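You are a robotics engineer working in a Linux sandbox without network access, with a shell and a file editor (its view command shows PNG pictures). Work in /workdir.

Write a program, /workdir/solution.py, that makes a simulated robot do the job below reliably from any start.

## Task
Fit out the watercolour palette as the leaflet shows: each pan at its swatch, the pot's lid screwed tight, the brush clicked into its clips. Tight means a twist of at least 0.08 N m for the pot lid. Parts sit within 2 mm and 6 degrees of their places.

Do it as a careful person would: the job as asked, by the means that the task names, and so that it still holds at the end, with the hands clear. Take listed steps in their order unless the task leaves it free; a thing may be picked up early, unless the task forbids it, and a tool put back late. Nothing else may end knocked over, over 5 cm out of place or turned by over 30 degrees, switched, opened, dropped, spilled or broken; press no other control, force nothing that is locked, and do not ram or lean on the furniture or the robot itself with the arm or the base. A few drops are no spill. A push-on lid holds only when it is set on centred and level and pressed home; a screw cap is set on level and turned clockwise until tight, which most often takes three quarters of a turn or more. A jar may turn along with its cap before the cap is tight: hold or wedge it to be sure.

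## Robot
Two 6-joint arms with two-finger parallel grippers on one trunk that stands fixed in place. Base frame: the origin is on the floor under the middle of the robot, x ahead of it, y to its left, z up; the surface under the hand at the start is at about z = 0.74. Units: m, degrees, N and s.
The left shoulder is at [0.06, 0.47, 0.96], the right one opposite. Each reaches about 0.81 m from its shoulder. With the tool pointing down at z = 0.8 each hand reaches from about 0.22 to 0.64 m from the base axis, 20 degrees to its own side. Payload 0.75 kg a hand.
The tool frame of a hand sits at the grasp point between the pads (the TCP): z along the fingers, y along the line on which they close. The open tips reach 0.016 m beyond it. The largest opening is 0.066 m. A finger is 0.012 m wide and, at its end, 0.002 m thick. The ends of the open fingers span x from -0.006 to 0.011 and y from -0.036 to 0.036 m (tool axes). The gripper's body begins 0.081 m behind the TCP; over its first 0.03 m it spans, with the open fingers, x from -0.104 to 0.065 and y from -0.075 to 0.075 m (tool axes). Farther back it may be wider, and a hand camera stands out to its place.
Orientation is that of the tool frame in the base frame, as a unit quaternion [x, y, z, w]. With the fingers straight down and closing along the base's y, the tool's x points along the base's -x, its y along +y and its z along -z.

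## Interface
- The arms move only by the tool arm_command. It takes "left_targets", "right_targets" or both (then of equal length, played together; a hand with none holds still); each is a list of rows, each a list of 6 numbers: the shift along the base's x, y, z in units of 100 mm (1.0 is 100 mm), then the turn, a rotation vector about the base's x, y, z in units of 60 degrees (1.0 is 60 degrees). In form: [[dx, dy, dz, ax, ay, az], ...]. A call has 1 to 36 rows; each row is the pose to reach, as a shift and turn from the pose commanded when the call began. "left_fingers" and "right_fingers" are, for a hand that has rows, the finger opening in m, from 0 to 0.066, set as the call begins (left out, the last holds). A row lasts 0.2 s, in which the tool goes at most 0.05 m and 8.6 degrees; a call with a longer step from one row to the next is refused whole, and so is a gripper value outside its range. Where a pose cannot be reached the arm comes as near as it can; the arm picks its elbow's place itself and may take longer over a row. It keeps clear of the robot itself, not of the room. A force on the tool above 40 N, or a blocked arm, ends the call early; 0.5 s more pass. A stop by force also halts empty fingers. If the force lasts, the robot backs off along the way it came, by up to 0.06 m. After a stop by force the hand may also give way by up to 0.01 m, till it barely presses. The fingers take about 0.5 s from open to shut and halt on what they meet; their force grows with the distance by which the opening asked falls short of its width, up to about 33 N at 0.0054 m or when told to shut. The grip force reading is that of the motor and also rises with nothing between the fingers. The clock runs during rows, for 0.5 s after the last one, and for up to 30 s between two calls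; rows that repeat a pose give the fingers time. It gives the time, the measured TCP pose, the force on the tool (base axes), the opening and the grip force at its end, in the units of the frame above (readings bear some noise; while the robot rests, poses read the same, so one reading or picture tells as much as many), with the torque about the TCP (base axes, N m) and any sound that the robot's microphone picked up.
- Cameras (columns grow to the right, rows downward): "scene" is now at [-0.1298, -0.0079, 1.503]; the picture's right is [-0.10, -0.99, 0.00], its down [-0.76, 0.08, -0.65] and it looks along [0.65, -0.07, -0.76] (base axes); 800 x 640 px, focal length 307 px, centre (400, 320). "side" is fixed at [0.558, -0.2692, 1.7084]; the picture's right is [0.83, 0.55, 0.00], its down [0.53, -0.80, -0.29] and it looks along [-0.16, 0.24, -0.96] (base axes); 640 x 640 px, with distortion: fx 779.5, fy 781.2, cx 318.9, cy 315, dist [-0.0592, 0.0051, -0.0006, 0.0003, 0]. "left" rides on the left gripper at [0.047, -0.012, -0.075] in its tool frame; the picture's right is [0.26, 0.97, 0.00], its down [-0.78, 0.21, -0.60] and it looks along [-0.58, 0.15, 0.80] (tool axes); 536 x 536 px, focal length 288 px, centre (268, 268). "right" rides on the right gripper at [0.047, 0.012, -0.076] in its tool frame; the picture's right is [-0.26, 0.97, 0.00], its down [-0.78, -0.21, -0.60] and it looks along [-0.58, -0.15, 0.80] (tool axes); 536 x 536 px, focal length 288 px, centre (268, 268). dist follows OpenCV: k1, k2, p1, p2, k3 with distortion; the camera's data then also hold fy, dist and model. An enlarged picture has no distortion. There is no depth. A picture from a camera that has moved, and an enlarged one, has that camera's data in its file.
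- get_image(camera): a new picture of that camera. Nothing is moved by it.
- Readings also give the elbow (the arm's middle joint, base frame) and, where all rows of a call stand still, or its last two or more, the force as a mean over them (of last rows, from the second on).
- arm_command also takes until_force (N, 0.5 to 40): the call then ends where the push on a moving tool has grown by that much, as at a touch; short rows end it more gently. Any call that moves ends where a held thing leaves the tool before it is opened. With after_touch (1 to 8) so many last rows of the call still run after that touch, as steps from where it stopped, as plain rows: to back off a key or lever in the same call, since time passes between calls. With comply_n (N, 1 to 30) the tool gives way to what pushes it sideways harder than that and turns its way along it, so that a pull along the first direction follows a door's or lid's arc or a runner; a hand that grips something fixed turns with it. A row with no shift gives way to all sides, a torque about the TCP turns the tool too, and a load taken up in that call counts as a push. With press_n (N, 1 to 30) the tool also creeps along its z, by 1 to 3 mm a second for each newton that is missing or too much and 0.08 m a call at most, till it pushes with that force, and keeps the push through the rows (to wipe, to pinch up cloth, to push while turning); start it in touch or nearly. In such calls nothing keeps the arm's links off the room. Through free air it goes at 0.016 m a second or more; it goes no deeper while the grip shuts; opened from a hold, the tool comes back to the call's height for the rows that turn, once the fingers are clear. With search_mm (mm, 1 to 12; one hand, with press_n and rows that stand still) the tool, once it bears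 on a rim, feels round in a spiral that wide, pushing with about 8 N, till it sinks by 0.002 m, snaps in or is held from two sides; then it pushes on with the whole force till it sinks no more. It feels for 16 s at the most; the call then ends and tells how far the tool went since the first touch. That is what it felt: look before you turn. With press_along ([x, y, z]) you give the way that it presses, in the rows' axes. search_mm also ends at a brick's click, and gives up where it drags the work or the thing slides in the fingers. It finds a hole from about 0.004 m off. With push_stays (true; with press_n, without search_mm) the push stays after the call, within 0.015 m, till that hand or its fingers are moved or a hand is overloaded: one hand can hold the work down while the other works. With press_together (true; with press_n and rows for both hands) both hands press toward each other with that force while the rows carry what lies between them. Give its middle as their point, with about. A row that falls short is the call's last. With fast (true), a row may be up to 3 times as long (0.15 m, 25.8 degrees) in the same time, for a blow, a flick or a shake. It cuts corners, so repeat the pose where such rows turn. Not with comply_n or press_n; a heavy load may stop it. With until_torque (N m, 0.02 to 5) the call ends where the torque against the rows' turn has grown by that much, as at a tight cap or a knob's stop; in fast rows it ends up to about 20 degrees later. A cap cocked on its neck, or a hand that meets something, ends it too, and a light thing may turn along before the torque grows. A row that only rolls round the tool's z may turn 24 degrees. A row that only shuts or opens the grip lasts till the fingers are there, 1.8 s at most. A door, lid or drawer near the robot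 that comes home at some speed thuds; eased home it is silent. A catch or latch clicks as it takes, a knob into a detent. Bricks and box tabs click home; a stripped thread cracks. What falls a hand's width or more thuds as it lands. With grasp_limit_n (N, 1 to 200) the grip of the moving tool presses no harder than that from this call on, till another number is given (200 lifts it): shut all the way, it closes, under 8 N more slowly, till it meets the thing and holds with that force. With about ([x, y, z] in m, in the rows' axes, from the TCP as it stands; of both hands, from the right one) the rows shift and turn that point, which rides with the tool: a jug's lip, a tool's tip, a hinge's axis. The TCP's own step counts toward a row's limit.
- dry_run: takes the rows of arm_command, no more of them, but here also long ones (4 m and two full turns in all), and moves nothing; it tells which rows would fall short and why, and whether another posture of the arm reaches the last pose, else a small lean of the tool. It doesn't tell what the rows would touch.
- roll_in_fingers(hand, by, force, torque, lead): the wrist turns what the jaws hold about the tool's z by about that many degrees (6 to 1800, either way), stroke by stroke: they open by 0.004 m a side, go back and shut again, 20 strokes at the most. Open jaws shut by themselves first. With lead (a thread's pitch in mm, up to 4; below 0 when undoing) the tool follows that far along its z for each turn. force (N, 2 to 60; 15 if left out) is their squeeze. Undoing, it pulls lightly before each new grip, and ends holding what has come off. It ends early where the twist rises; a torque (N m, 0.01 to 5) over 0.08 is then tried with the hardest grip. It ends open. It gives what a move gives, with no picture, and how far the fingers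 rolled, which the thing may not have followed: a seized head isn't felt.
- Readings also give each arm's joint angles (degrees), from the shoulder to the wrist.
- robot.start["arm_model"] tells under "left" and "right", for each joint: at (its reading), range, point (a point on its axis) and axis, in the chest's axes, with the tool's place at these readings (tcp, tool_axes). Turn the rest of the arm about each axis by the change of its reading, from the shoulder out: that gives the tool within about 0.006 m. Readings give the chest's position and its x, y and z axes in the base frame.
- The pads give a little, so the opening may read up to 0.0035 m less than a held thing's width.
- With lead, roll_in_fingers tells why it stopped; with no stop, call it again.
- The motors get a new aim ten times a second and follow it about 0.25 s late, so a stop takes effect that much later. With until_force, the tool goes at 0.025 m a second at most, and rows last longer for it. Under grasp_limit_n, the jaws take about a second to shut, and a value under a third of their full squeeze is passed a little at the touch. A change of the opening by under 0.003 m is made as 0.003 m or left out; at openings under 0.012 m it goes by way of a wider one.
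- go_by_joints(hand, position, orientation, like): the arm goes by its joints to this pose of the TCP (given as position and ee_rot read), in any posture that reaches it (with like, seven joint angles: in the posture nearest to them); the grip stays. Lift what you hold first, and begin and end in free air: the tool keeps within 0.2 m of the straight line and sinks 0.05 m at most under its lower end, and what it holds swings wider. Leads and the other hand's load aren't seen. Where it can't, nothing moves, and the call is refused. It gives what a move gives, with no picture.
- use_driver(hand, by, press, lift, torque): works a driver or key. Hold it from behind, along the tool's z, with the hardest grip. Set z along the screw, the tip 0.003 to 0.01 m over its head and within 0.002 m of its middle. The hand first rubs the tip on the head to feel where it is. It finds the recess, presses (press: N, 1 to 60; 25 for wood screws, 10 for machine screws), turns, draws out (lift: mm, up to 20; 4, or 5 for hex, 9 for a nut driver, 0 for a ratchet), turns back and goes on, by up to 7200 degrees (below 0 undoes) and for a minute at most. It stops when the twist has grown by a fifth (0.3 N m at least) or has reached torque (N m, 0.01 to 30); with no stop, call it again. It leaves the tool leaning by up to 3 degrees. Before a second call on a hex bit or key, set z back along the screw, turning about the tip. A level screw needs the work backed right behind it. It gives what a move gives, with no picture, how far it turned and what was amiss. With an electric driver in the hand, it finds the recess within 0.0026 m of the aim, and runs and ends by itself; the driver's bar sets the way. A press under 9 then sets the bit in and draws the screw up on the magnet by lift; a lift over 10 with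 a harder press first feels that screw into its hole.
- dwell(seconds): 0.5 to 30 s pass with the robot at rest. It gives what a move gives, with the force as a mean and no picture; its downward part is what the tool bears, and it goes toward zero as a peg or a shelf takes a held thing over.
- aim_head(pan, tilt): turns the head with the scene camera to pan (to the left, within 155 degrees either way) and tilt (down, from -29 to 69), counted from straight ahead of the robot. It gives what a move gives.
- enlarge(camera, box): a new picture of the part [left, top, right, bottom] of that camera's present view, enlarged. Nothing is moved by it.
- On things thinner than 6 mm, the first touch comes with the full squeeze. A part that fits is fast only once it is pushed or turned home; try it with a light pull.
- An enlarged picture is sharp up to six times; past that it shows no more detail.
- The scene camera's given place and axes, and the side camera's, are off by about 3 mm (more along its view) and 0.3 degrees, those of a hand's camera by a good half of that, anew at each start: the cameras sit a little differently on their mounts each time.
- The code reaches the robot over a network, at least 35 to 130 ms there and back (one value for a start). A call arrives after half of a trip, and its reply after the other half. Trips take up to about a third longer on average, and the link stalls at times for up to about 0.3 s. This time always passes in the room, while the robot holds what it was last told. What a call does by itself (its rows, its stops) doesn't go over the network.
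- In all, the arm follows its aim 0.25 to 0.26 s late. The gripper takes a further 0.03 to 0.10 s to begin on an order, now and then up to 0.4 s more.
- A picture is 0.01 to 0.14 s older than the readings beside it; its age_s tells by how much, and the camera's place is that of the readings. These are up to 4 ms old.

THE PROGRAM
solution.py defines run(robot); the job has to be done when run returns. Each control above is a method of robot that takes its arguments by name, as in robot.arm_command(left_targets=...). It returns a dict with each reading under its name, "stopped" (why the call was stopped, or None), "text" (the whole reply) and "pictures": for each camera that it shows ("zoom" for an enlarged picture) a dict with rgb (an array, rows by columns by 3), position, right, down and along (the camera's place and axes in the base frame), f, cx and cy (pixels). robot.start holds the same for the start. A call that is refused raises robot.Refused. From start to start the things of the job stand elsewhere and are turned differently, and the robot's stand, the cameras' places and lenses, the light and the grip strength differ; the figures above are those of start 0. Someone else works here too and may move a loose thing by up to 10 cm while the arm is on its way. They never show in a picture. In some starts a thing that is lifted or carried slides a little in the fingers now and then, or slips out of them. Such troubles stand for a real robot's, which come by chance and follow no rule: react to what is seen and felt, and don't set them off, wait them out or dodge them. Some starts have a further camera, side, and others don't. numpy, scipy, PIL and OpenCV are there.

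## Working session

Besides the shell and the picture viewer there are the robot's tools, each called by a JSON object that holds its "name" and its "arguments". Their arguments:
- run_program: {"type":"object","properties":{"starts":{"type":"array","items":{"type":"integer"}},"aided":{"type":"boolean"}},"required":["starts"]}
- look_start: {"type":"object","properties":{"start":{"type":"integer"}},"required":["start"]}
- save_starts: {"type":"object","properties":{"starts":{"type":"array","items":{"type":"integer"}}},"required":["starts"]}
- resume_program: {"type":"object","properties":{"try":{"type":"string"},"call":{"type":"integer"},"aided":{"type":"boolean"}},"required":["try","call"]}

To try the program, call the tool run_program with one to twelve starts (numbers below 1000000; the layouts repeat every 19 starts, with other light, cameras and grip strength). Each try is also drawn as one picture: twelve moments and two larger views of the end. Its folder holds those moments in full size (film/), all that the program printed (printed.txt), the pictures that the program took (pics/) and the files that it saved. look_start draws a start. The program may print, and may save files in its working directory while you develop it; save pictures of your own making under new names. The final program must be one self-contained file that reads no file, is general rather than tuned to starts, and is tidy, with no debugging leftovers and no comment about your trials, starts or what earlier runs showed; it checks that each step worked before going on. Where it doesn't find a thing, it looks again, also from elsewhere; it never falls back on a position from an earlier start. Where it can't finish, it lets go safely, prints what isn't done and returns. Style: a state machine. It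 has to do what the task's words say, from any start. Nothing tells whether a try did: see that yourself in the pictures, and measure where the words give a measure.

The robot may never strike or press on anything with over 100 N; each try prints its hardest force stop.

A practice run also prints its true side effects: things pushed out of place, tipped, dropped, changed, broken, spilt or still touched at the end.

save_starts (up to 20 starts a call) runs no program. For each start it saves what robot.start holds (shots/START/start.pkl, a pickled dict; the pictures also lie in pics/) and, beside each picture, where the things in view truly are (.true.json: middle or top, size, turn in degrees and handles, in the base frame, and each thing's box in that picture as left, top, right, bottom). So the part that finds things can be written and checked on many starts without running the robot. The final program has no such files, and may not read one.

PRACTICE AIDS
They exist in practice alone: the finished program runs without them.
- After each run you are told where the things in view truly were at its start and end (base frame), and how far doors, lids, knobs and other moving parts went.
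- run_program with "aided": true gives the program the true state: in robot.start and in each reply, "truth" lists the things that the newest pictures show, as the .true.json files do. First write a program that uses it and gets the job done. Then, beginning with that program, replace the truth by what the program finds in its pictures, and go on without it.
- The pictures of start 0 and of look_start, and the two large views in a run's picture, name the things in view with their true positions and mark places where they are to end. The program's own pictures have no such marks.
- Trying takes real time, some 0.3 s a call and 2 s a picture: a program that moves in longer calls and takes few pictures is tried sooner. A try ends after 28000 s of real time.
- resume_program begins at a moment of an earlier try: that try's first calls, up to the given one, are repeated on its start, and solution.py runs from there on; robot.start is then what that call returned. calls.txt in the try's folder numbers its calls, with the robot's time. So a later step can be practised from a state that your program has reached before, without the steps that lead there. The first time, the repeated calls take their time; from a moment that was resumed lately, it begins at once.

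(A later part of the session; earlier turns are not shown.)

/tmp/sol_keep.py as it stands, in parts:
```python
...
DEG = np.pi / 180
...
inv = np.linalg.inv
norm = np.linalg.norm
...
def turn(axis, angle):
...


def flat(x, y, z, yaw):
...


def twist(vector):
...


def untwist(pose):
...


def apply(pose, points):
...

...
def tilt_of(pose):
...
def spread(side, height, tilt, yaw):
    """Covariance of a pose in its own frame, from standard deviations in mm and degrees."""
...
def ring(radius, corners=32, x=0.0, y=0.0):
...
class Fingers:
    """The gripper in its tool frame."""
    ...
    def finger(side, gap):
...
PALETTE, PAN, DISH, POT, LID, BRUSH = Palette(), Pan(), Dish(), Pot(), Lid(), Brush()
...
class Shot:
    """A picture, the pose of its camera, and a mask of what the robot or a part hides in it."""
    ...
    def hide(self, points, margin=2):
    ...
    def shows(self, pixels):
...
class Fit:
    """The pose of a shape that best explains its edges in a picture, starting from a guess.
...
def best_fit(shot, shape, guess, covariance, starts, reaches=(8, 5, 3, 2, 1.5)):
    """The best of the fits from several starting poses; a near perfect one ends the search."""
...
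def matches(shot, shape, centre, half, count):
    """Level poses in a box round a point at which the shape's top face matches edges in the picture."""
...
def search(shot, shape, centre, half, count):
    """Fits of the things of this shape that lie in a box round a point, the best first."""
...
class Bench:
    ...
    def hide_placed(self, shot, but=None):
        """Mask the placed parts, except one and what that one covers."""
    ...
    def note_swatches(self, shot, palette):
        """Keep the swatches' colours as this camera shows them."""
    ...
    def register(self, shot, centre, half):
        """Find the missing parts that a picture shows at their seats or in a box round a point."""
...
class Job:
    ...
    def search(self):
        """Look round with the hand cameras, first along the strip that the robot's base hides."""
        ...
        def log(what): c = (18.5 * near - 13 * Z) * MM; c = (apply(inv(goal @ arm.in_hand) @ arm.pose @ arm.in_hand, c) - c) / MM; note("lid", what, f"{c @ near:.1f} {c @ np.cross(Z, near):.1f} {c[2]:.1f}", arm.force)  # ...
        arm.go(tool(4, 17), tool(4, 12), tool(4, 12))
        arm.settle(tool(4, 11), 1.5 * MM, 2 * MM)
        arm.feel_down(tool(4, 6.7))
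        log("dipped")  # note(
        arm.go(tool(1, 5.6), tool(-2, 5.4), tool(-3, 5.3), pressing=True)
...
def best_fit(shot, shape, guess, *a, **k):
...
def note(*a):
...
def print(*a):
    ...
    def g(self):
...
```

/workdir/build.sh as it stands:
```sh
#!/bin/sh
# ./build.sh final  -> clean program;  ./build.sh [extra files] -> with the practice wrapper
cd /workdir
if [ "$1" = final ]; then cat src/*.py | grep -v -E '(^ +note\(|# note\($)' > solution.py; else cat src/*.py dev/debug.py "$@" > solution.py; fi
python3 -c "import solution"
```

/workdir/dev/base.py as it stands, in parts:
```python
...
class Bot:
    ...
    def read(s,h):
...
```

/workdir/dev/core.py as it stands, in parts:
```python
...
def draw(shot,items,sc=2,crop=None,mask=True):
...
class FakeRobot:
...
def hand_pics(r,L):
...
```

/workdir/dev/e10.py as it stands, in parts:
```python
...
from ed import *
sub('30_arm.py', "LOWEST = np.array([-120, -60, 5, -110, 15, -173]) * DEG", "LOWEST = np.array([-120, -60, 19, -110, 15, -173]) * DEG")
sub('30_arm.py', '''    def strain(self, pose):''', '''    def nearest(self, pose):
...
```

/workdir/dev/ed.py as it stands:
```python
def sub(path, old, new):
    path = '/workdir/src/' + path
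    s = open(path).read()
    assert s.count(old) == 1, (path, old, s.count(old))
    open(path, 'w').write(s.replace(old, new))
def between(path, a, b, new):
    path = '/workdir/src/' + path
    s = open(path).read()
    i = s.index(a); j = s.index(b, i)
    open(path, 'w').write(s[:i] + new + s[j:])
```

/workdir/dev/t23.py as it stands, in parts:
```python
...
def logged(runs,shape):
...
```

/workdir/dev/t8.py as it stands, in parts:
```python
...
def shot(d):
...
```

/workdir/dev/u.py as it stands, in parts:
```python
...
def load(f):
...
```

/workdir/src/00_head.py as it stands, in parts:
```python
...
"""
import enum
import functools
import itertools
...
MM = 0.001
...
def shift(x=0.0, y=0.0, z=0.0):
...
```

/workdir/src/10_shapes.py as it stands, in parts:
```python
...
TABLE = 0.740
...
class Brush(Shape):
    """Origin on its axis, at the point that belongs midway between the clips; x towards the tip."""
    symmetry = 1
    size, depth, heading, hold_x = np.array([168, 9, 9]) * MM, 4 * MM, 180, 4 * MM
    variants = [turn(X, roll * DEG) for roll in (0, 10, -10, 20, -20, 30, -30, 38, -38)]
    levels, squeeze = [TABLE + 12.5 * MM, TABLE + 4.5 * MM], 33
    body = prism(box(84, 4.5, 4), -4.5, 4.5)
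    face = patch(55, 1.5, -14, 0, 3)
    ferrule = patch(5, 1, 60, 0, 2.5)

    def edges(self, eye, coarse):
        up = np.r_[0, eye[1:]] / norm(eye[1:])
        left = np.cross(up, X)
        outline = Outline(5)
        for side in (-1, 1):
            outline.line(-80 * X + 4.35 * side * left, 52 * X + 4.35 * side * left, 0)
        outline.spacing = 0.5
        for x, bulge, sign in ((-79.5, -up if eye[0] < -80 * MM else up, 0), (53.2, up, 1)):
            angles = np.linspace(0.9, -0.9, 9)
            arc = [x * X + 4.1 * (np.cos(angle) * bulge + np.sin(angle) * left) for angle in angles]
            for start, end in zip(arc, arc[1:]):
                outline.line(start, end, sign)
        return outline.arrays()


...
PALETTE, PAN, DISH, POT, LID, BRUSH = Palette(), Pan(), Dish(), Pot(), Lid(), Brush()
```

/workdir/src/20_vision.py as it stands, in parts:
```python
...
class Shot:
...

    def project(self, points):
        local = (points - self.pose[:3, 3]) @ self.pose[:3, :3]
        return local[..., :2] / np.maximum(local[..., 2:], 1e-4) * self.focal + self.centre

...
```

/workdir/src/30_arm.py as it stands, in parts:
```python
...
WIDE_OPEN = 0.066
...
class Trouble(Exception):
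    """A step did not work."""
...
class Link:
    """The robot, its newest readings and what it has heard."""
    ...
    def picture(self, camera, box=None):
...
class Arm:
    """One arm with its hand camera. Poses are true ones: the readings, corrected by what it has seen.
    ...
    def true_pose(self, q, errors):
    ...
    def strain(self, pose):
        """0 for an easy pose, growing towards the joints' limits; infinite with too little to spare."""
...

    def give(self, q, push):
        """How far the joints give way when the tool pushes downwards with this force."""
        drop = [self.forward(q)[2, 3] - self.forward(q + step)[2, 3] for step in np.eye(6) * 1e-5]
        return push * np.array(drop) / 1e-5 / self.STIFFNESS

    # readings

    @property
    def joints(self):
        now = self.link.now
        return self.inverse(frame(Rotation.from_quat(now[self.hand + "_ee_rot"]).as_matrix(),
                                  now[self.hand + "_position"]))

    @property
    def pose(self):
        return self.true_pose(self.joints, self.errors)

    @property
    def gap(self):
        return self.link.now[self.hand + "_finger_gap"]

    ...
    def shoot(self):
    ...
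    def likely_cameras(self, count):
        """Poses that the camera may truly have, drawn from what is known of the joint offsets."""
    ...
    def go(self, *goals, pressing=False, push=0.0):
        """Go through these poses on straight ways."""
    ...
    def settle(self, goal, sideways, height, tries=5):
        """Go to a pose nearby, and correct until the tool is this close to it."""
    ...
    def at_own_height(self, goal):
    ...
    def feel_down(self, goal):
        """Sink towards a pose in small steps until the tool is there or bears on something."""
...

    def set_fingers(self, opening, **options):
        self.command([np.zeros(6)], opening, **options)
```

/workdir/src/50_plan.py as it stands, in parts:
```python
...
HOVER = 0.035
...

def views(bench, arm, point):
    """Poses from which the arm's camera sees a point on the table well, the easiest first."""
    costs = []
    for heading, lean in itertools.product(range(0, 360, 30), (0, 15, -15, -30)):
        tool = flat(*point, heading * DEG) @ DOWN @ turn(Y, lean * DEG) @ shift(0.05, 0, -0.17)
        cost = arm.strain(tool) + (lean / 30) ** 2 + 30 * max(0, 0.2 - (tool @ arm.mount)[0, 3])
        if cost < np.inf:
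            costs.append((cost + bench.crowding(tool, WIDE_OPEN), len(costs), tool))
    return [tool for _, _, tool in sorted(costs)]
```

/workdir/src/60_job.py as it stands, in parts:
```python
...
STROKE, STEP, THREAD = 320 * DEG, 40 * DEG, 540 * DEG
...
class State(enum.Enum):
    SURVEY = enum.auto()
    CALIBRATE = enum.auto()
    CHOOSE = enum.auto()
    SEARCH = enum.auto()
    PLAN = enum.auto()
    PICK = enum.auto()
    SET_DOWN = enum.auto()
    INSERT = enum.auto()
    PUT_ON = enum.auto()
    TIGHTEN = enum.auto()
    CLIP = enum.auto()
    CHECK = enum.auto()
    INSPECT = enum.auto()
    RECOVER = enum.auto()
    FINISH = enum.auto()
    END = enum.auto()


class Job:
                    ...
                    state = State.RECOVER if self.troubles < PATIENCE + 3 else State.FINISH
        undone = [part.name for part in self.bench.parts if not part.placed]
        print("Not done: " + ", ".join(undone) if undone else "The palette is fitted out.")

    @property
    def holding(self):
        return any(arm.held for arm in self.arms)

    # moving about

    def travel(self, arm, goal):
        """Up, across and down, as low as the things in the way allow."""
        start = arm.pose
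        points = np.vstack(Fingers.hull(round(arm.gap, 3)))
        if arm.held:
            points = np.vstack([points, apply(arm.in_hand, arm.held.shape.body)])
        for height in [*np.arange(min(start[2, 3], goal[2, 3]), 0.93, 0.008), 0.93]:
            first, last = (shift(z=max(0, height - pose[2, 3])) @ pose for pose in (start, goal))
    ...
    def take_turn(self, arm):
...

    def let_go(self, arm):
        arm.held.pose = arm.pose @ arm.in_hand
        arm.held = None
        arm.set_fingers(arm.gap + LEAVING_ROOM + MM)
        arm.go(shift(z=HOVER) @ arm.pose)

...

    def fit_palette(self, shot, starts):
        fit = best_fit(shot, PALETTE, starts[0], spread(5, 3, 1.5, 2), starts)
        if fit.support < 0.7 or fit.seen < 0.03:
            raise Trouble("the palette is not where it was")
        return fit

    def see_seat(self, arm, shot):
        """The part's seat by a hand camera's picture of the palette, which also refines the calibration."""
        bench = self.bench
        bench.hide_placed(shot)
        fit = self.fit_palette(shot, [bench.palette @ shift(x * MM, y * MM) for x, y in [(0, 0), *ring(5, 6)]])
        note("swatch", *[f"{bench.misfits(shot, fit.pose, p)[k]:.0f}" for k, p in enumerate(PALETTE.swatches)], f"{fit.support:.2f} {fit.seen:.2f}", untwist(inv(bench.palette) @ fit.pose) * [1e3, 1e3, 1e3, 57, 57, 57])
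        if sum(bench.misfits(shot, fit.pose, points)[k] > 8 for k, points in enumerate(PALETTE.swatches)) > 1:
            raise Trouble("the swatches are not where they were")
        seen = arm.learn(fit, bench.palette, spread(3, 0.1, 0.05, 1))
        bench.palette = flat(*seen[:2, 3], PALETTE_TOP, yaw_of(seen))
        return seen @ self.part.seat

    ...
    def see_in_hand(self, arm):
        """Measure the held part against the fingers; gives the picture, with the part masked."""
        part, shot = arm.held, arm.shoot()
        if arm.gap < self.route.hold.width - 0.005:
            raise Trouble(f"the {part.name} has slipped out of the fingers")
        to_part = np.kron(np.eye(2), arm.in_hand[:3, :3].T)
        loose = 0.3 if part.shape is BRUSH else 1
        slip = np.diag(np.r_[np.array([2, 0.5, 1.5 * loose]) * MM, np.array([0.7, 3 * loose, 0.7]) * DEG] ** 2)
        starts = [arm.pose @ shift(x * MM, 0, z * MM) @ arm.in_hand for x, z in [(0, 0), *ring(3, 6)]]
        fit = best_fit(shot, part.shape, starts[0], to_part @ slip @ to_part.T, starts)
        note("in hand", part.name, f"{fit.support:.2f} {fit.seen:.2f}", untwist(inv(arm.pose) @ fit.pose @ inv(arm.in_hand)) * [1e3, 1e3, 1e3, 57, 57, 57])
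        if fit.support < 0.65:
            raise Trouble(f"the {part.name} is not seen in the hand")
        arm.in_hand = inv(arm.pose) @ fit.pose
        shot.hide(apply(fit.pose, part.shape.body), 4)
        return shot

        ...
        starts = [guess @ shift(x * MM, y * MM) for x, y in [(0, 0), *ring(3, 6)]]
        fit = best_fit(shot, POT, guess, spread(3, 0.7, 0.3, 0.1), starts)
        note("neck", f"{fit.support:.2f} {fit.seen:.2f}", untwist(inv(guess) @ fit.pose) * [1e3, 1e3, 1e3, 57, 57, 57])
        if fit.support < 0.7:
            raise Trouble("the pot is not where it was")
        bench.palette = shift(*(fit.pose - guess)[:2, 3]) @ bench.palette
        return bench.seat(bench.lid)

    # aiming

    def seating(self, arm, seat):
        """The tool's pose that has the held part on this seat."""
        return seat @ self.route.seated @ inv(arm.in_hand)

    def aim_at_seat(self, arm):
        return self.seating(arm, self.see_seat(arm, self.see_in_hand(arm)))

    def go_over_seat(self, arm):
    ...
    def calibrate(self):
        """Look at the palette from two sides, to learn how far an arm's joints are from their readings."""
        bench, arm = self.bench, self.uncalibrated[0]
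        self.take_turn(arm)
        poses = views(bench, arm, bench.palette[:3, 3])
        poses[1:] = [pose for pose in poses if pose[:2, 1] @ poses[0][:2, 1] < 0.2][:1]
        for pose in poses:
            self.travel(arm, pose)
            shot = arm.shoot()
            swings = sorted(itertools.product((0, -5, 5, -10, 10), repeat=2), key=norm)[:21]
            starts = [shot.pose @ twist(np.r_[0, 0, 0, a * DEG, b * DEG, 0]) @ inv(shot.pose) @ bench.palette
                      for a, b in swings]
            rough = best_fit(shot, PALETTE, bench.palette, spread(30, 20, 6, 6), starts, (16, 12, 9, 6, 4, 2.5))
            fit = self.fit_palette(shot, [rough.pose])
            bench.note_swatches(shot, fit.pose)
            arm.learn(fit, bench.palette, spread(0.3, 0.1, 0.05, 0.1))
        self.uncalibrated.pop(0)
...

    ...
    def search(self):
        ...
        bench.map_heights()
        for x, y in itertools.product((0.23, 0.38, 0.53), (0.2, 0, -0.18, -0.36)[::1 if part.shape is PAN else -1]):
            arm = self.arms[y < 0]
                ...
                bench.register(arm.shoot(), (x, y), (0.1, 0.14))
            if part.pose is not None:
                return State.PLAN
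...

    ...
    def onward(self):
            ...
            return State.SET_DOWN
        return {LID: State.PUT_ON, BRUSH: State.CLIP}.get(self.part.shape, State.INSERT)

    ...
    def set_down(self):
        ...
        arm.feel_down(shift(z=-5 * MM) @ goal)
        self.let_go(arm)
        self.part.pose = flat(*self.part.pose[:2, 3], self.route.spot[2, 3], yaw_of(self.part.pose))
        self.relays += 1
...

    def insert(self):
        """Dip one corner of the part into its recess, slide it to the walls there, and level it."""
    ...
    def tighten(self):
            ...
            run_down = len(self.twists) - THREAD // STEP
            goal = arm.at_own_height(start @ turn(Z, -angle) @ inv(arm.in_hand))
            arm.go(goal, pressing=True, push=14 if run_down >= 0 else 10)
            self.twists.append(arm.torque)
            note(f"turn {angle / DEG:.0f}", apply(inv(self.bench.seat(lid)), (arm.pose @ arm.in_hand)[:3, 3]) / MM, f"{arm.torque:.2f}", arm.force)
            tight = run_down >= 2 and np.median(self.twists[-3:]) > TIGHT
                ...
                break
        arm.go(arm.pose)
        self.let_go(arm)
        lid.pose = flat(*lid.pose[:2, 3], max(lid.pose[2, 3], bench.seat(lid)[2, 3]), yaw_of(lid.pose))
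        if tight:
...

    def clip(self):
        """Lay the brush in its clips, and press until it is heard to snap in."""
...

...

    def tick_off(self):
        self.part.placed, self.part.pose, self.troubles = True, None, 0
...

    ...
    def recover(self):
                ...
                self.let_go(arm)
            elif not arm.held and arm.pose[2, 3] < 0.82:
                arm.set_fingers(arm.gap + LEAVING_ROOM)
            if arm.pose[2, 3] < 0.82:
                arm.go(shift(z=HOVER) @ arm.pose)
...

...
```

```bash
cd /workdir && cat > dev/t30.py <<'E'
# first calibration view: success of the search under drawn joint errors
from core import *
def cases():
    for r in sorted(glob.glob('/workdir/runs/02[0-5]*')):
        L=pickle.load(open(r+'/log.pkl','rb'));P=hand_pics(r,L);seen=set()
        for f in L['fits']:
            if f['shape']=='Palette' and f['fn']=='fit_palette' and L['calls'][f['n']-1]['state']=='calibrate' and f['support']>.85 and f['n'] in P:
                c=L['calls'][f['n']-1];h=c['args']['camera']
                if h in seen: continue
                seen.add(h);yield r,h,f,c['arms'][h],load(P[f['n']])
def old(sh,arm,pal,q):
    sw=sorted(itertools.product((0,-5,5,-10,10),repeat=2),key=norm)[:21]
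    st=[sh.pose@twist(np.r_[0,0,0,a*DEG,b*DEG,0])@inv(sh.pose)@pal for a,b in sw]
    r=best_fit(sh,PALETTE,pal,spread(30,20,6,6),st,(16,12,9,6,4,2.5))
    return best_fit(sh,PALETTE,r.pose,spread(5,3,1.5,2),[r.pose])
def new(sh,arm,pal,q,n=40,reaches=(16,12,9,6,4,2.5,2,1.5)):
    draws=arm.random.multivariate_normal(np.zeros(9),1.5*arm.doubt,n)
    st=[sh.pose@inv(arm.true_pose(q,e)@arm.mount)@pal for e in (np.zeros(9),*draws)]
    best=None
    for s in st:
        r=Fit(sh,PALETTE,s,spread(30,20,6,6),(16,12,9,6,4))
        r=Fit(sh,PALETTE,r.pose,spread(10,10,3,3),(8,5,3,2,1.5))
        if best is None or r.score>best.score: best=r
        if r.support>.9 and r.seen>.2: return r
    return best
rng=np.random.default_rng(1);res={k:[] for k in('old','new')};T={k:0 for k in res}
arms={h:Arm(Link(FakeRobot(0)),h) for h in('left','right')}
for r,h,f,a,pic in list(cases())[::2]:
    arm=arms[h];q=a['q'];rel=inv(f['cam'])@f['pose'];out=[]
    for k in range(8):
        e=rng.multivariate_normal(np.zeros(9),arm.doubt*1.3**2)
        pal=arm.true_pose(q,e)@arm.mount@rel
        sh=Shot(pic,arm.true_pose(q,np.zeros(9))@arm.mount);sh.hidden=np.unpackbits(f['hidden'])[:sh.hidden.size].reshape(sh.hidden.shape)
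        for name,fn in(('old',old),('new',new)):
            t=time.time();g=fn(sh,arm,pal,q);T[name]+=time.time()-t
            ok=norm((inv(rel)@inv(sh.pose)@g.pose)[:3,3])<.003 and g.support>.7
            res[name].append(ok);out.append(f"{name[0]}{'' if ok else '!%.2f'%g.support}")
    print(os.path.basename(r),h,*out,flush=True)
print({k:(np.mean(v),len(v),T[k]/len(v)) for k,v in res.items()})
E
cd dev && timeout 550 python3 t30.py
```

```text
020_start0 left o n o n o n o!0.30 n!0.53 o n o n o n o n
020_start2 left o n o n o n o!0.57 n o!0.34 n o n o n o n
021_start0 right o n o n o n o n o n o n o n o n
021_start6 right o n o n o n!0.67 o n o n o!0.41 n!0.67 o!0.68 n!0.67 o n
022_start0 right o n o n o n o n!0.73 o n o n o n o n!0.67
023_start0 right o n o!0.51 n!0.68 o n o n o n!0.72 o n o n o n
024_start0 right o n o n o n o!0.43 n!0.54 o n o n o n o n!0.67
025_start19 right o n o n o!0.28 n!0.23 o n o n o!0.31 n!0.68 o n o!0.70 n
025_start20 right o n o!0.22 n!0.68 o n o n o n o!0.71 n o n o n!0.60
025_start27 right o!0.76 n o!0.75 n!0.66 o n o n o!0.65 n o n o!0.15 n!0.41 o n
025_start30 right o n o n o!0.69 n!0.69 o!0.52 n!0.55 o n o n o!0.69 n!0.31 o!0.69 n
{'old': (np.float64(0.7727272727272727), 88, 0.44296550479802216), 'new': (np.float64(0.7840909090909091), 88, 1.0834458741274746)}
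```

```bash
cd /workdir/dev && cat > t31.py <<'E'
exec(open('t30.py').read().split("rng=np")[0])
def new2(sh,arm,pal,q,n=12):
    draws=arm.random.multivariate_normal(np.zeros(9),1.5*arm.doubt,n)
    fits=[]
    for e in (np.zeros(9),*draws):
        cam=arm.true_pose(q,e)@arm.mount
        s=Shot(dict(PIC),cam);s.hidden=sh.hidden
        for g in matches(s,PALETTE,pal[:3,3],(.2,.2),1):
            r=Fit(sh,PALETTE,sh.pose@inv(cam)@g,spread(30,20,6,6),(12,9,6,4))
            r=Fit(sh,PALETTE,r.pose,spread(10,10,3,3),(8,5,3,2,1.5));fits.append(r)
            if r.support>.9 and r.seen>.2: return r
    return max(fits,key=lambda f:f.score)
rng=np.random.default_rng(1)
arms={h:Arm(Link(FakeRobot(0)),h) for h in('left','right')}
ims=[]
for r,h,f,a,pic in list(cases())[::2]:
    arm=arms[h];q=a['q'];rel=inv(f['cam'])@f['pose'];out=[];PIC=pic
    for k in range(8):
        e=rng.multivariate_normal(np.zeros(9),arm.doubt*1.3**2)
        pal=arm.true_pose(q,e)@arm.mount@rel
        sh=Shot(pic,arm.true_pose(q,np.zeros(9))@arm.mount);sh.hidden=np.unpackbits(f['hidden'])[:sh.hidden.size].reshape(sh.hidden.shape)
        g=old(sh,arm,pal,q);d=untwist(inv(rel)@inv(sh.pose)@g.pose)*[1e3,1e3,1e3,57,57,57]
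        if norm(d[:3])>3 or g.support<.7:
            t=time.time();g2=new2(sh,arm,pal,q);d2=untwist(inv(rel)@inv(sh.pose)@g2.pose)*[1e3,1e3,1e3,57,57,57]
            print(os.path.basename(r),h,f"{g.support:.2f} {g.seen:.2f}",d.round(0),'start',(untwist(inv(rel)@inv(sh.pose)@pal)*[1e3,1e3,1e3,57,57,57]).round(0),f"| {g2.support:.2f} {norm(d2[:3]):.1f} {time.time()-t:.1f}s",flush=True)
E
timeout 550 python3 t31.py
```

```text
020_start0 left 0.30 0.93 [-21.  41. -34.  -1.   0.   0.] start [-19.  56.  20.   1.  -1.   5.] | 1.00 0.0 10.2s
020_start2 left 0.57 0.91 [  8.   2. -12.  -0.  -3.  -1.] start [ -1. -36. -22.  -5.   1.  -3.] | 1.00 0.0 6.8s
020_start2 left 0.34 0.85 [-21.   9. -46.  14.   0.   0.] start [11.  6. -5.  3. -2. -7.] | 1.00 0.0 2.3s
021_start6 right 0.41 0.81 [-14.  31. -67.  13.   0.   0.] start [-10.  62.  20.  10.   1.  -1.] | 0.93 0.0 2.0s
021_start6 right 0.68 0.67 [-56.   0.  -0.   0.  -0.  -0.] start [-99. -13.  21.   4.  11.   7.] | 0.93 0.0 2.5s
023_start0 right 0.51 0.64 [-56.   0.   0.  -4.   0.   0.] start [-58. -32.   9.  -4.  11.  -6.] | 0.94 0.0 2.2s
024_start0 right 0.43 0.70 [-28.  -8.   1.   1.   1.   0.] start [-31. -66.  -6.  -7.   3.  -5.] | 0.94 0.0 2.4s
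025_start19 right 0.28 0.77 [  35. -101.  -42.  -11.    1.    0.] start [ 40. -75. -21. -12.  -4.   5.] | 0.93 0.0 2.0s
025_start19 right 0.31 0.87 [35. 79. -5.  3. -4. -3.] start [ 6. 59. 10.  6.  0. -6.] | 0.93 0.0 2.1s
025_start19 right 0.70 0.76 [-28.   0.  -0.   0.  -0.  -0.] start [-24.  14. -21.   2.   5.  -7.] | 0.93 0.0 1.7s
025_start20 right 0.22 0.85 [-13.  75.  11.   3.  -2.  -2.] start [-38.  74.  48.  10.  10.  -5.] | 0.30 198.3 28.2s
025_start20 right 0.71 0.79 [-28.   0.  -0.   0.  -0.  -0.] start [-9. 46.  3.  2.  2. -5.] | 0.93 0.0 2.3s
025_start27 right 0.76 0.88 [-28.   0.   0.   0.  -0.   0.] start [18. 11.  6.  2. -4.  0.] | 0.99 0.0 2.3s
025_start27 right 0.75 0.85 [28. -0.  0.  0.  0. -0.] start [ 55. -32.  24.  -5. -10.   0.] | 0.99 0.0 2.3s
025_start27 right 0.65 0.80 [56. -0. -0.  0.  0. -0.] start [41. 13. 22.  1. -8. -4.] | 0.99 0.0 2.5s
025_start27 right 0.15 0.85 [12.  4.  7. -8. -3. 16.] start [  8. -31.  20.  -8.   5.  19.] | 0.99 0.0 2.3s
025_start30 right 0.69 0.86 [28.  0.  0. -0.  0.  0.] start [ 53. -33.  24.  -4.  -7.  -1.] | 0.99 0.0 13.3s
025_start30 right 0.52 0.84 [56.  0. -1. -1. -0.  0.] start [ 34. -45.  -8.  -5.  -3.  -0.] | 0.99 0.0 2.2s
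025_start30 right 0.69 0.85 [28.  0.  0. -0.  0.  0.] start [ 59. -43.  30.  -4.  -8.  -0.] | 0.99 0.0 4.5s
025_start30 right 0.69 0.86 [28.  0.  0. -0.  0.  0.] start [ 47. -34.  -0.  -1.  -4.  -5.] | 0.99 0.0 2.3s
```

```bash
cd /workdir && cat > dev/e11.py <<'E'
import sys; sys.path.insert(0,'/workdir/dev')
from ed import *
sub('00_head.py', "import enum\n", "import copy\nimport enum\n")
sub('20_vision.py', '''    def project(self, points):''', '''    def taken_from(self, pose):
        other = copy.copy(self)
        other.pose = pose
        return other

    def project(self, points):''')
between('60_job.py', '    def fit_palette(self, shot, starts):', '    def see_seat', '''    def find_palette(self, arm, shot):
        """The palette in a hand camera's picture, while the pose of that camera is still in doubt."""
        fits = []
        for camera in arm.likely_cameras(12):
            match = matches(shot.taken_from(camera), PALETTE, self.bench.palette[:3, 3], (0.22, 0.22), 1)[0]
            rough = Fit(shot, PALETTE, shot.pose @ inv(camera) @ match, spread(30, 20, 6, 6), (12, 9, 6, 4))
            fit = Fit(shot, PALETTE, rough.pose, spread(10, 10, 3, 3), (8, 5, 3, 2, 1.5))
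            if fit.support > 0.8 and fit.seen > 0.2:
                fits.append(fit)
                if fit.support > 0.9:
                    break
        if not fits:
            raise Trouble(f"the {arm.hand} camera does not show the palette")
        return max(fits, key=lambda fit: fit.support)

''')
sub('60_job.py', '''        fit = self.fit_palette(shot, [bench.palette @ shift(x * MM, y * MM) for x, y in [(0, 0), *ring(5, 6)]])
''', '''        starts = [bench.palette @ shift(x * MM, y * MM) for x, y in [(0, 0), *ring(5, 6)]]
        fit = best_fit(shot, PALETTE, bench.palette, spread(5, 3, 1.5, 2), starts)
        if fit.support < 0.7 or fit.seen < 0.03:
            raise Trouble("the palette is not where it was")
''')
between('60_job.py', '            swings = sorted(', '            bench.note_swatches(shot, fit.pose)', '''            fit = self.find_palette(arm, shot)
            note("calibrate", arm.hand, f"{fit.support:.2f} {fit.seen:.2f}", untwist(inv(bench.palette) @ fit.pose) * [1e3, 1e3, 1e3, 57, 57, 57])
''')
E
python3 dev/e11.py && ./build.sh && cat dev/show.py | head -40; cd dev; python3 - <<'E'
exec(open('t23.py').read().split("if __name__")[0])
ims=[]
for r,f,sh,L in logged(['025','020','021'],'Pan'):
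    if f['fn']=='see_in_hand' and f['support']<.8:
        print(r,f['n'],round(f['support'],2),L['calls'][f['n']-1]['arms']['right']['held'],L['calls'][f['n']-1]['arms']['left']['held'])
        if len(ims)<4: ims.append(draw(sh,[(PAN,f['pose'])],2.5,220))
cv2.imwrite('/workdir/v/a.png',np.vstack([np.hstack(ims[:2]),np.hstack(ims[2:4])]) if len(ims)>3 else np.hstack(ims))
E
```

```text
# show.py RUN from to [scale crop cols] : overlay fits ;  show.py RUN -c from to : calls
from core import *
r=glob.glob(f'/workdir/runs/{sys.argv[1]}*')[0];L=pickle.load(open(r+'/log.pkl','rb'))
if sys.argv[2]=='-c':
    for e in L['calls'][int(sys.argv[3])-1:int(sys.argv[4])]:
        h='left' if 'left_targets' in e['args'] or e['args'].get('camera')=='left' or e['args'].get('hand')=='left' else 'right';a=e['arms'][h];R=e['res']
        if e['name']=='get_image':
            print(e['n'],'pic',h[0],*[f"{f['shape']} {f['support']:.2f}/{f['seen']:.2f} d{untwist(inv(f['guess'])@f['pose'])*[1e3,1e3,1e3,57,57,57]}" for f in L['fits'] if f['n']==e['n']]);continue
        off=a['pose'][:3,3]-a['wish'][:3,3]
        print(e['n'],e['state'],'/'.join(x for x in e['fn'][-4:] if x not in('command','follow','g',e['state'],'run')),h[0],len(e['args'].get(h+'_targets',[])),a['pose'][:3,3]*1e3,'off',(off*1e3).round(1),f"{norm(rotvec(a['pose']@inv(a['wish'])))/DEG:.1f}d",'F',np.round(R.get(h+'_wrist_force',0)),'gap',R.get(h+'_finger_gap'),R.get('stopped') or '')
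    sys.exit()
a,b=int(sys.argv[2]),int(sys.argv[3]);sc=float(sys.argv[4]) if len(sys.argv)>4 else .75;cols=int(sys.argv[5]) if len(sys.argv)>5 else 4
SH=dict(Palette=PALETTE,Pan=PAN,Dish=DISH,Pot=POT,Lid=LID,Brush=BRUSH);ims=[]
for n,f in hand_pics(r,L).items():
    if not a<=n<=b: continue
    F=[x for x in L['fits'] if x['n']==n and x['shape'] in SH];sh=Shot(load(f),F[0]['cam'] if F else None)
    i=draw(sh,[(SH[x['shape']],x['pose']) for x in F],sc,mask=False)
    cv2.putText(i,f"{n} "+' '.join(f"{x['support']:.2f}" for x in F),(4,i.shape[0]-8),0,.55,(0,255,255),2);ims.append(i)
cols=min(cols,len(ims));ims+=[ims[0]*0]*(-len(ims)%cols)
cv2.imwrite('/workdir/v/a.png',np.vstack([np.hstack(ims[i:i+cols]) for i in range(0,len(ims),cols)]))
025_start30 27 0.66 pan 1 None
025_start30 29 0.65 pan 1 None
```

View /workdir/v/a.png

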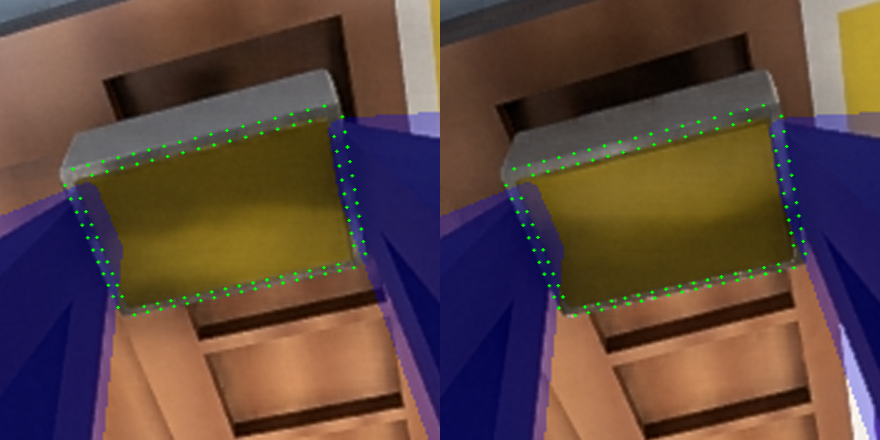

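```bash
cd /workdir/dev && python3 - <<'E'
from core import *
r='/workdir/runs/025_start27';L=pickle.load(open(r+'/log.pkl','rb'));P=hand_pics(r,L);ims=[]
f0=[f for f in L['fits'] if f['n']==20 or f['n']==22]
mounts={}
for f in L['fits']:
    if f['n']>0:
        c=L['calls'][f['n']-1];h=c['args'].get('camera')
        if h in('left','right'): mounts[h]=inv(c['arms'][h]['pose'])@f['cam']
for n,f in P.items():
    c=L['calls'][n-1]
    if c['state']=='search':
        h=c['args']['camera'];a=c['arms'][h];sh=Shot(load(f),a['pose']@mounts[h])
        for s in(-1,1): sh.hide(apply(a['pose'],Fingers.finger(s,c['res'].get(h+'_finger_gap',L['calls'][n-2]['res'][h+'_finger_gap']))))
        T=flat(.217,.062,.7535,0);px=sh.project(T[:3,3])
        if (px>0).all() and (px<536).all() and norm(sh.pose[:2,3]-T[:2,3])<.2:
            fs=search(sh,PAN,(.217,.062,.7535),(.03,.03),3)
            ms=matches(sh,PAN,np.array((.217,.062,.7535)),(.03,.03),1);g=Fit(sh,PAN,ms[0],spread(3,1,.5,4),(5,3,2,1.5,1.5))
            print(n,h,px,len(fs),f"{g.support:.2f} {g.seen:.2f}",g.pose[:3,3]*1e3)
            i=draw(sh,[(PAN,g.pose)],.75);cv2.putText(i,str(n),(4,20),0,.6,(0,255,255),2);ims.append(i)
ims=ims[:6];ims+=[ims[0]*0]*(-len(ims)%3)
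cv2.imwrite('/workdir/v/a.png',np.vstack([np.hstack(ims[i:i+3]) for i in range(0,len(ims),3)]))
E
```

```text
215 left [192.9  228.37] 0 0.53 0.35 [215.43  56.49 753.54]
249 left [394.7  249.04] 1 1.00 0.46 [218.99  57.32 754.21]
251 left [179.35 192.25] 1 0.92 0.35 [215.56  59.64 753.52]
262 left [475.29 102.07] 1 1.00 1.00 [214.19  60.92 753.54]
286 left [183.16 156.68] 1 1.00 1.00 [216.04  59.23 754.12]
```

View /workdir/v/a.png

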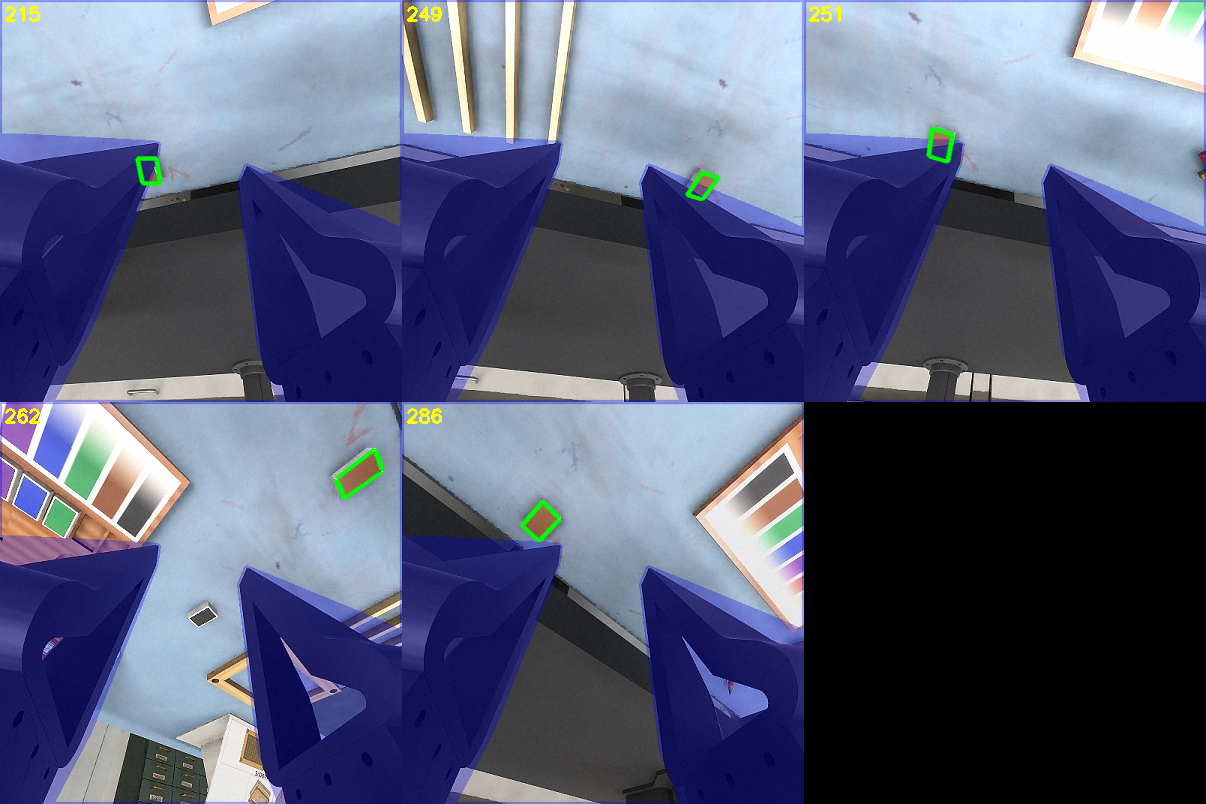

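```bash
cd /workdir && cat > dev/e12.py <<'E'
import sys; sys.path.insert(0,'/workdir/dev')
from ed import *
# search
sub('50_plan.py', '''def views(bench, arm, point):
    """Poses from which the arm's camera sees a point on the table well, the easiest first."""''', '''def views(bench, arm, point, back):
    """Poses from which the arm's camera sees a point on the table, the easiest first.

    The farther back from the point the hand stands, the nearer to the fingers the point shows.
    """''')
sub('50_plan.py', "shift(0.05, 0, -0.17)", "shift(back, 0, -0.17)")
sub('60_job.py', "views(bench, arm, bench.palette[:3, 3])", "views(bench, arm, bench.palette[:3, 3], 0.05)")
between('60_job.py', '        for x, y in itertools.product((0.23, 0.38, 0.53)', '            if part.pose is not None:', '''        across = np.arange(0.3, -0.45, -0.1)[::1 if part.shape is PAN else -1]
        for x, y in itertools.product((0.22, 0.33, 0.44, 0.55), across):
            arm = self.arms[int(y < -0.05)]
            poses = views(bench, arm, (x, y, TABLE), 0.01)
            if poses:
                self.take_turn(arm)
                self.travel(arm, poses[self.troubles % len(poses)])
                arm.set_fingers(WIDE_OPEN)
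                bench.register(arm.shoot(), (x, y), (0.13, 0.15))
''')
# letting go
sub('60_job.py', '''    def let_go(self, arm):
        arm.held.pose''', '''    def let_go(self, arm):
        arm.ease_off()
        arm.held.pose''')
sub('30_arm.py', '''    def set_fingers(''', '''    def ease_off(self):
        if self.load.any():
            self.go(self.pose)

    def set_fingers(''')
sub('60_job.py', '''            goal = arm.at_own_height(start @ turn(Z, -angle) @ inv(arm.in_hand))
''', '''            goal = arm.at_own_height(start @ turn(Z, -angle) @ inv(arm.in_hand))
            if angle > STEP and arm.strain(goal) == np.inf:
                break
''')
sub('60_job.py', '''        arm.go(arm.pose)
        self.let_go(arm)
        lid.pose''', '''        self.let_go(arm)
        lid.pose''')
# in hand
between('60_job.py', '        starts = [arm.pose @ shift(x * MM, 0, z * MM) @ arm.in_hand', '        note("in hand"', '''        guess, doubt = arm.pose @ arm.in_hand, to_part @ slip @ to_part.T
        starts = [arm.pose @ shift(x * MM, 0, z * MM) @ arm.in_hand for x, z in [(0, 0), *ring(3, 6)]]
        fit = best_fit(shot, part.shape, guess, doubt, starts)
        if fit.support < 0.75:
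            starts = [arm.pose @ shift(x * MM, 0, z * MM) @ turn(Y, pitch * DEG) @ arm.in_hand
                      for x, z in [(0, 0), *ring(4, 6), *ring(8, 10)] for pitch in (0, -10, 10)]
            slid = best_fit(shot, part.shape, guess, 9 * doubt, starts)
            fit = slid if slid.score > fit.score + 0.1 else fit
''')
sub('60_job.py', "if fit.support < 0.65:\n            raise Trouble(f\"the {part.name} is not seen in the hand\")", "if fit.support < 0.5:\n            raise Trouble(f\"the {part.name} is not seen in the hand\")")
# brush
sub('60_job.py', "    CLIP = enum.auto()\n", "    LAY = enum.auto()\n    CLIP = enum.auto()\n")
sub('60_job.py', "BRUSH: State.CLIP}", "BRUSH: State.LAY}")
between('60_job.py', '    def clip(self):', '    def tick_off', '''    def lay(self):
        """Lay the brush in its clips."""
        arm = self.route.hold.arm
        self.go_over_seat(arm)
        self.link.sounds = ""
        for _ in range(6):
            arm.go(shift(z=9 * MM) @ self.aim_at_seat(arm))
            goal = self.aim_at_seat(arm)
            arm.settle(shift(z=7 * MM) @ goal, MM, 2 * MM)
            arm.feel_down(shift(z=-4 * MM) @ goal)
            note("touch", untwist(inv(goal @ arm.in_hand) @ arm.pose @ arm.in_hand) * [1e3, 1e3, 1e3, 57, 57, 57], arm.force, self.link.sounds)
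            if self.snapped or norm((arm.pose - goal)[:2, 3]) < 1.5 * MM:
                self.let_go(arm)
                return self.tick_off() if self.snapped else State.CLIP
            arm.go(shift(z=9 * MM) @ arm.pose)
        raise Trouble("the brush does not come to lie in its clips")

    def clip(self):
        """Press on the handle with the shut fingertips until the brush is heard to snap in."""
        arm = self.route.hold.arm
        arm.set_fingers(WIDE_OPEN)
        self.confirm_seat(arm)
        arm.set_fingers(0)
        tool = self.bench.seat(self.part) @ self.route.seated @ self.route.hold.grip
        top = apply(self.part.pose, [BRUSH.hold_x, 0, 0]) + BRUSH.size[2] / 2 * Z
        tool = shift(*top - apply(tool, [Fingers.pad, 0, Fingers.tip])) @ tool
        arm.go(shift(z=12 * MM) @ tool)
        arm.settle(shift(z=7 * MM) @ tool, MM, 2 * MM)
        arm.feel_down(shift(z=-4 * MM) @ tool)
        for push in range(9, 28, 3):
            note("press", push, untwist(inv(tool) @ arm.pose) * [1e3, 1e3, 1e3, 57, 57, 57], arm.force, self.link.sounds)
            if self.snapped or arm.force > 32 or (tool - arm.pose)[2, 3] > 5 * MM:
                break
            arm.go(arm.pose, pressing=True, push=push)
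        arm.ease_off()
        arm.go(shift(z=HOVER) @ arm.pose)
        if not self.snapped:
            raise Trouble("the brush does not snap in")
        return self.tick_off()

    def check(self):
        self.confirm_seat(self.route.hold.arm)
        return self.tick_off()

''')
sub('60_job.py', '''    # aiming
''', '''    def confirm_seat(self, arm):
        """Measure the part just let go against the palette, in one picture."""
        part, shot = self.part, arm.shoot()
        self.bench.hide_placed(shot, but=part)
        doubt = spread(3, 4, 8, 4 if part.shape.symmetry else 0.1) if part.shape is not BRUSH else spread(3, 1, 1, 2)
        starts = [part.pose] + [part.pose @ shift(x * MM, y * MM, 3 * MM) for x, y in ring(2, 4)]
        fit = best_fit(shot, part.shape, part.pose, doubt, starts)
        shot.hide(apply(fit.pose, part.shape.body), 4)
        relative = inv(arm.pose) @ fit.pose
        seat = self.see_seat(arm, shot)
        part.pose = arm.pose @ relative
        off = inv(seat) @ part.pose
        tilt = np.arcsin(abs(off[2, 0])) if part.shape is BRUSH else tilt_of(off)
        note("check", part.name, f"{fit.support:.2f}", off[:3, 3] / MM, f"{tilt / DEG:.1f}")
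        sideways, height = part.shape.leeway
        if fit.support < 0.7 or norm(off[:2, 3]) > sideways or abs(off[2, 3]) > height or tilt > 3 * DEG:
            raise Trouble(f"the {part.name} does not sit in its place")

    # aiming
''')
sub('60_job.py', '''    # moving about
''', '''    @property
    def snapped(self):
        return "snap" in self.link.sounds

    # moving about
''')
sub('10_shapes.py', "    levels, squeeze = [TABLE + 12.5 * MM, TABLE + 4.5 * MM], 33\n", "    levels, squeeze, leeway = [TABLE + 12.5 * MM, TABLE + 4.5 * MM], 33, (2.5 * MM, 4 * MM)\n")
sub('60_job.py', '''            elif not arm.held and arm.pose[2, 3] < 0.82:
''', '''            elif not arm.held and arm.pose[2, 3] < 0.82:
                arm.ease_off()
''')
E
python3 dev/e12.py && cat dev/only.py dev/x5.py dev/x6.py && ./build.sh dev/only.py dev/x5.py
```

```text
def only(*names):
    _init = Job.__init__
    def init(self, robot):
        _init(self, robot)
        if not any("pan" in n for n in names): self.uncalibrated = self.arms[1:]
    Job.__init__ = init
    _choose = Job.choose
    def choose(self):
        every = self.bench.parts; self.bench.parts = [p for p in every if p.name in names]
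        try: return _choose(self)
        finally: self.bench.parts = every
    Job.choose = choose
    Job.inspect = lambda self: State.FINISH
only("brush")
only("pot", "lid")
```

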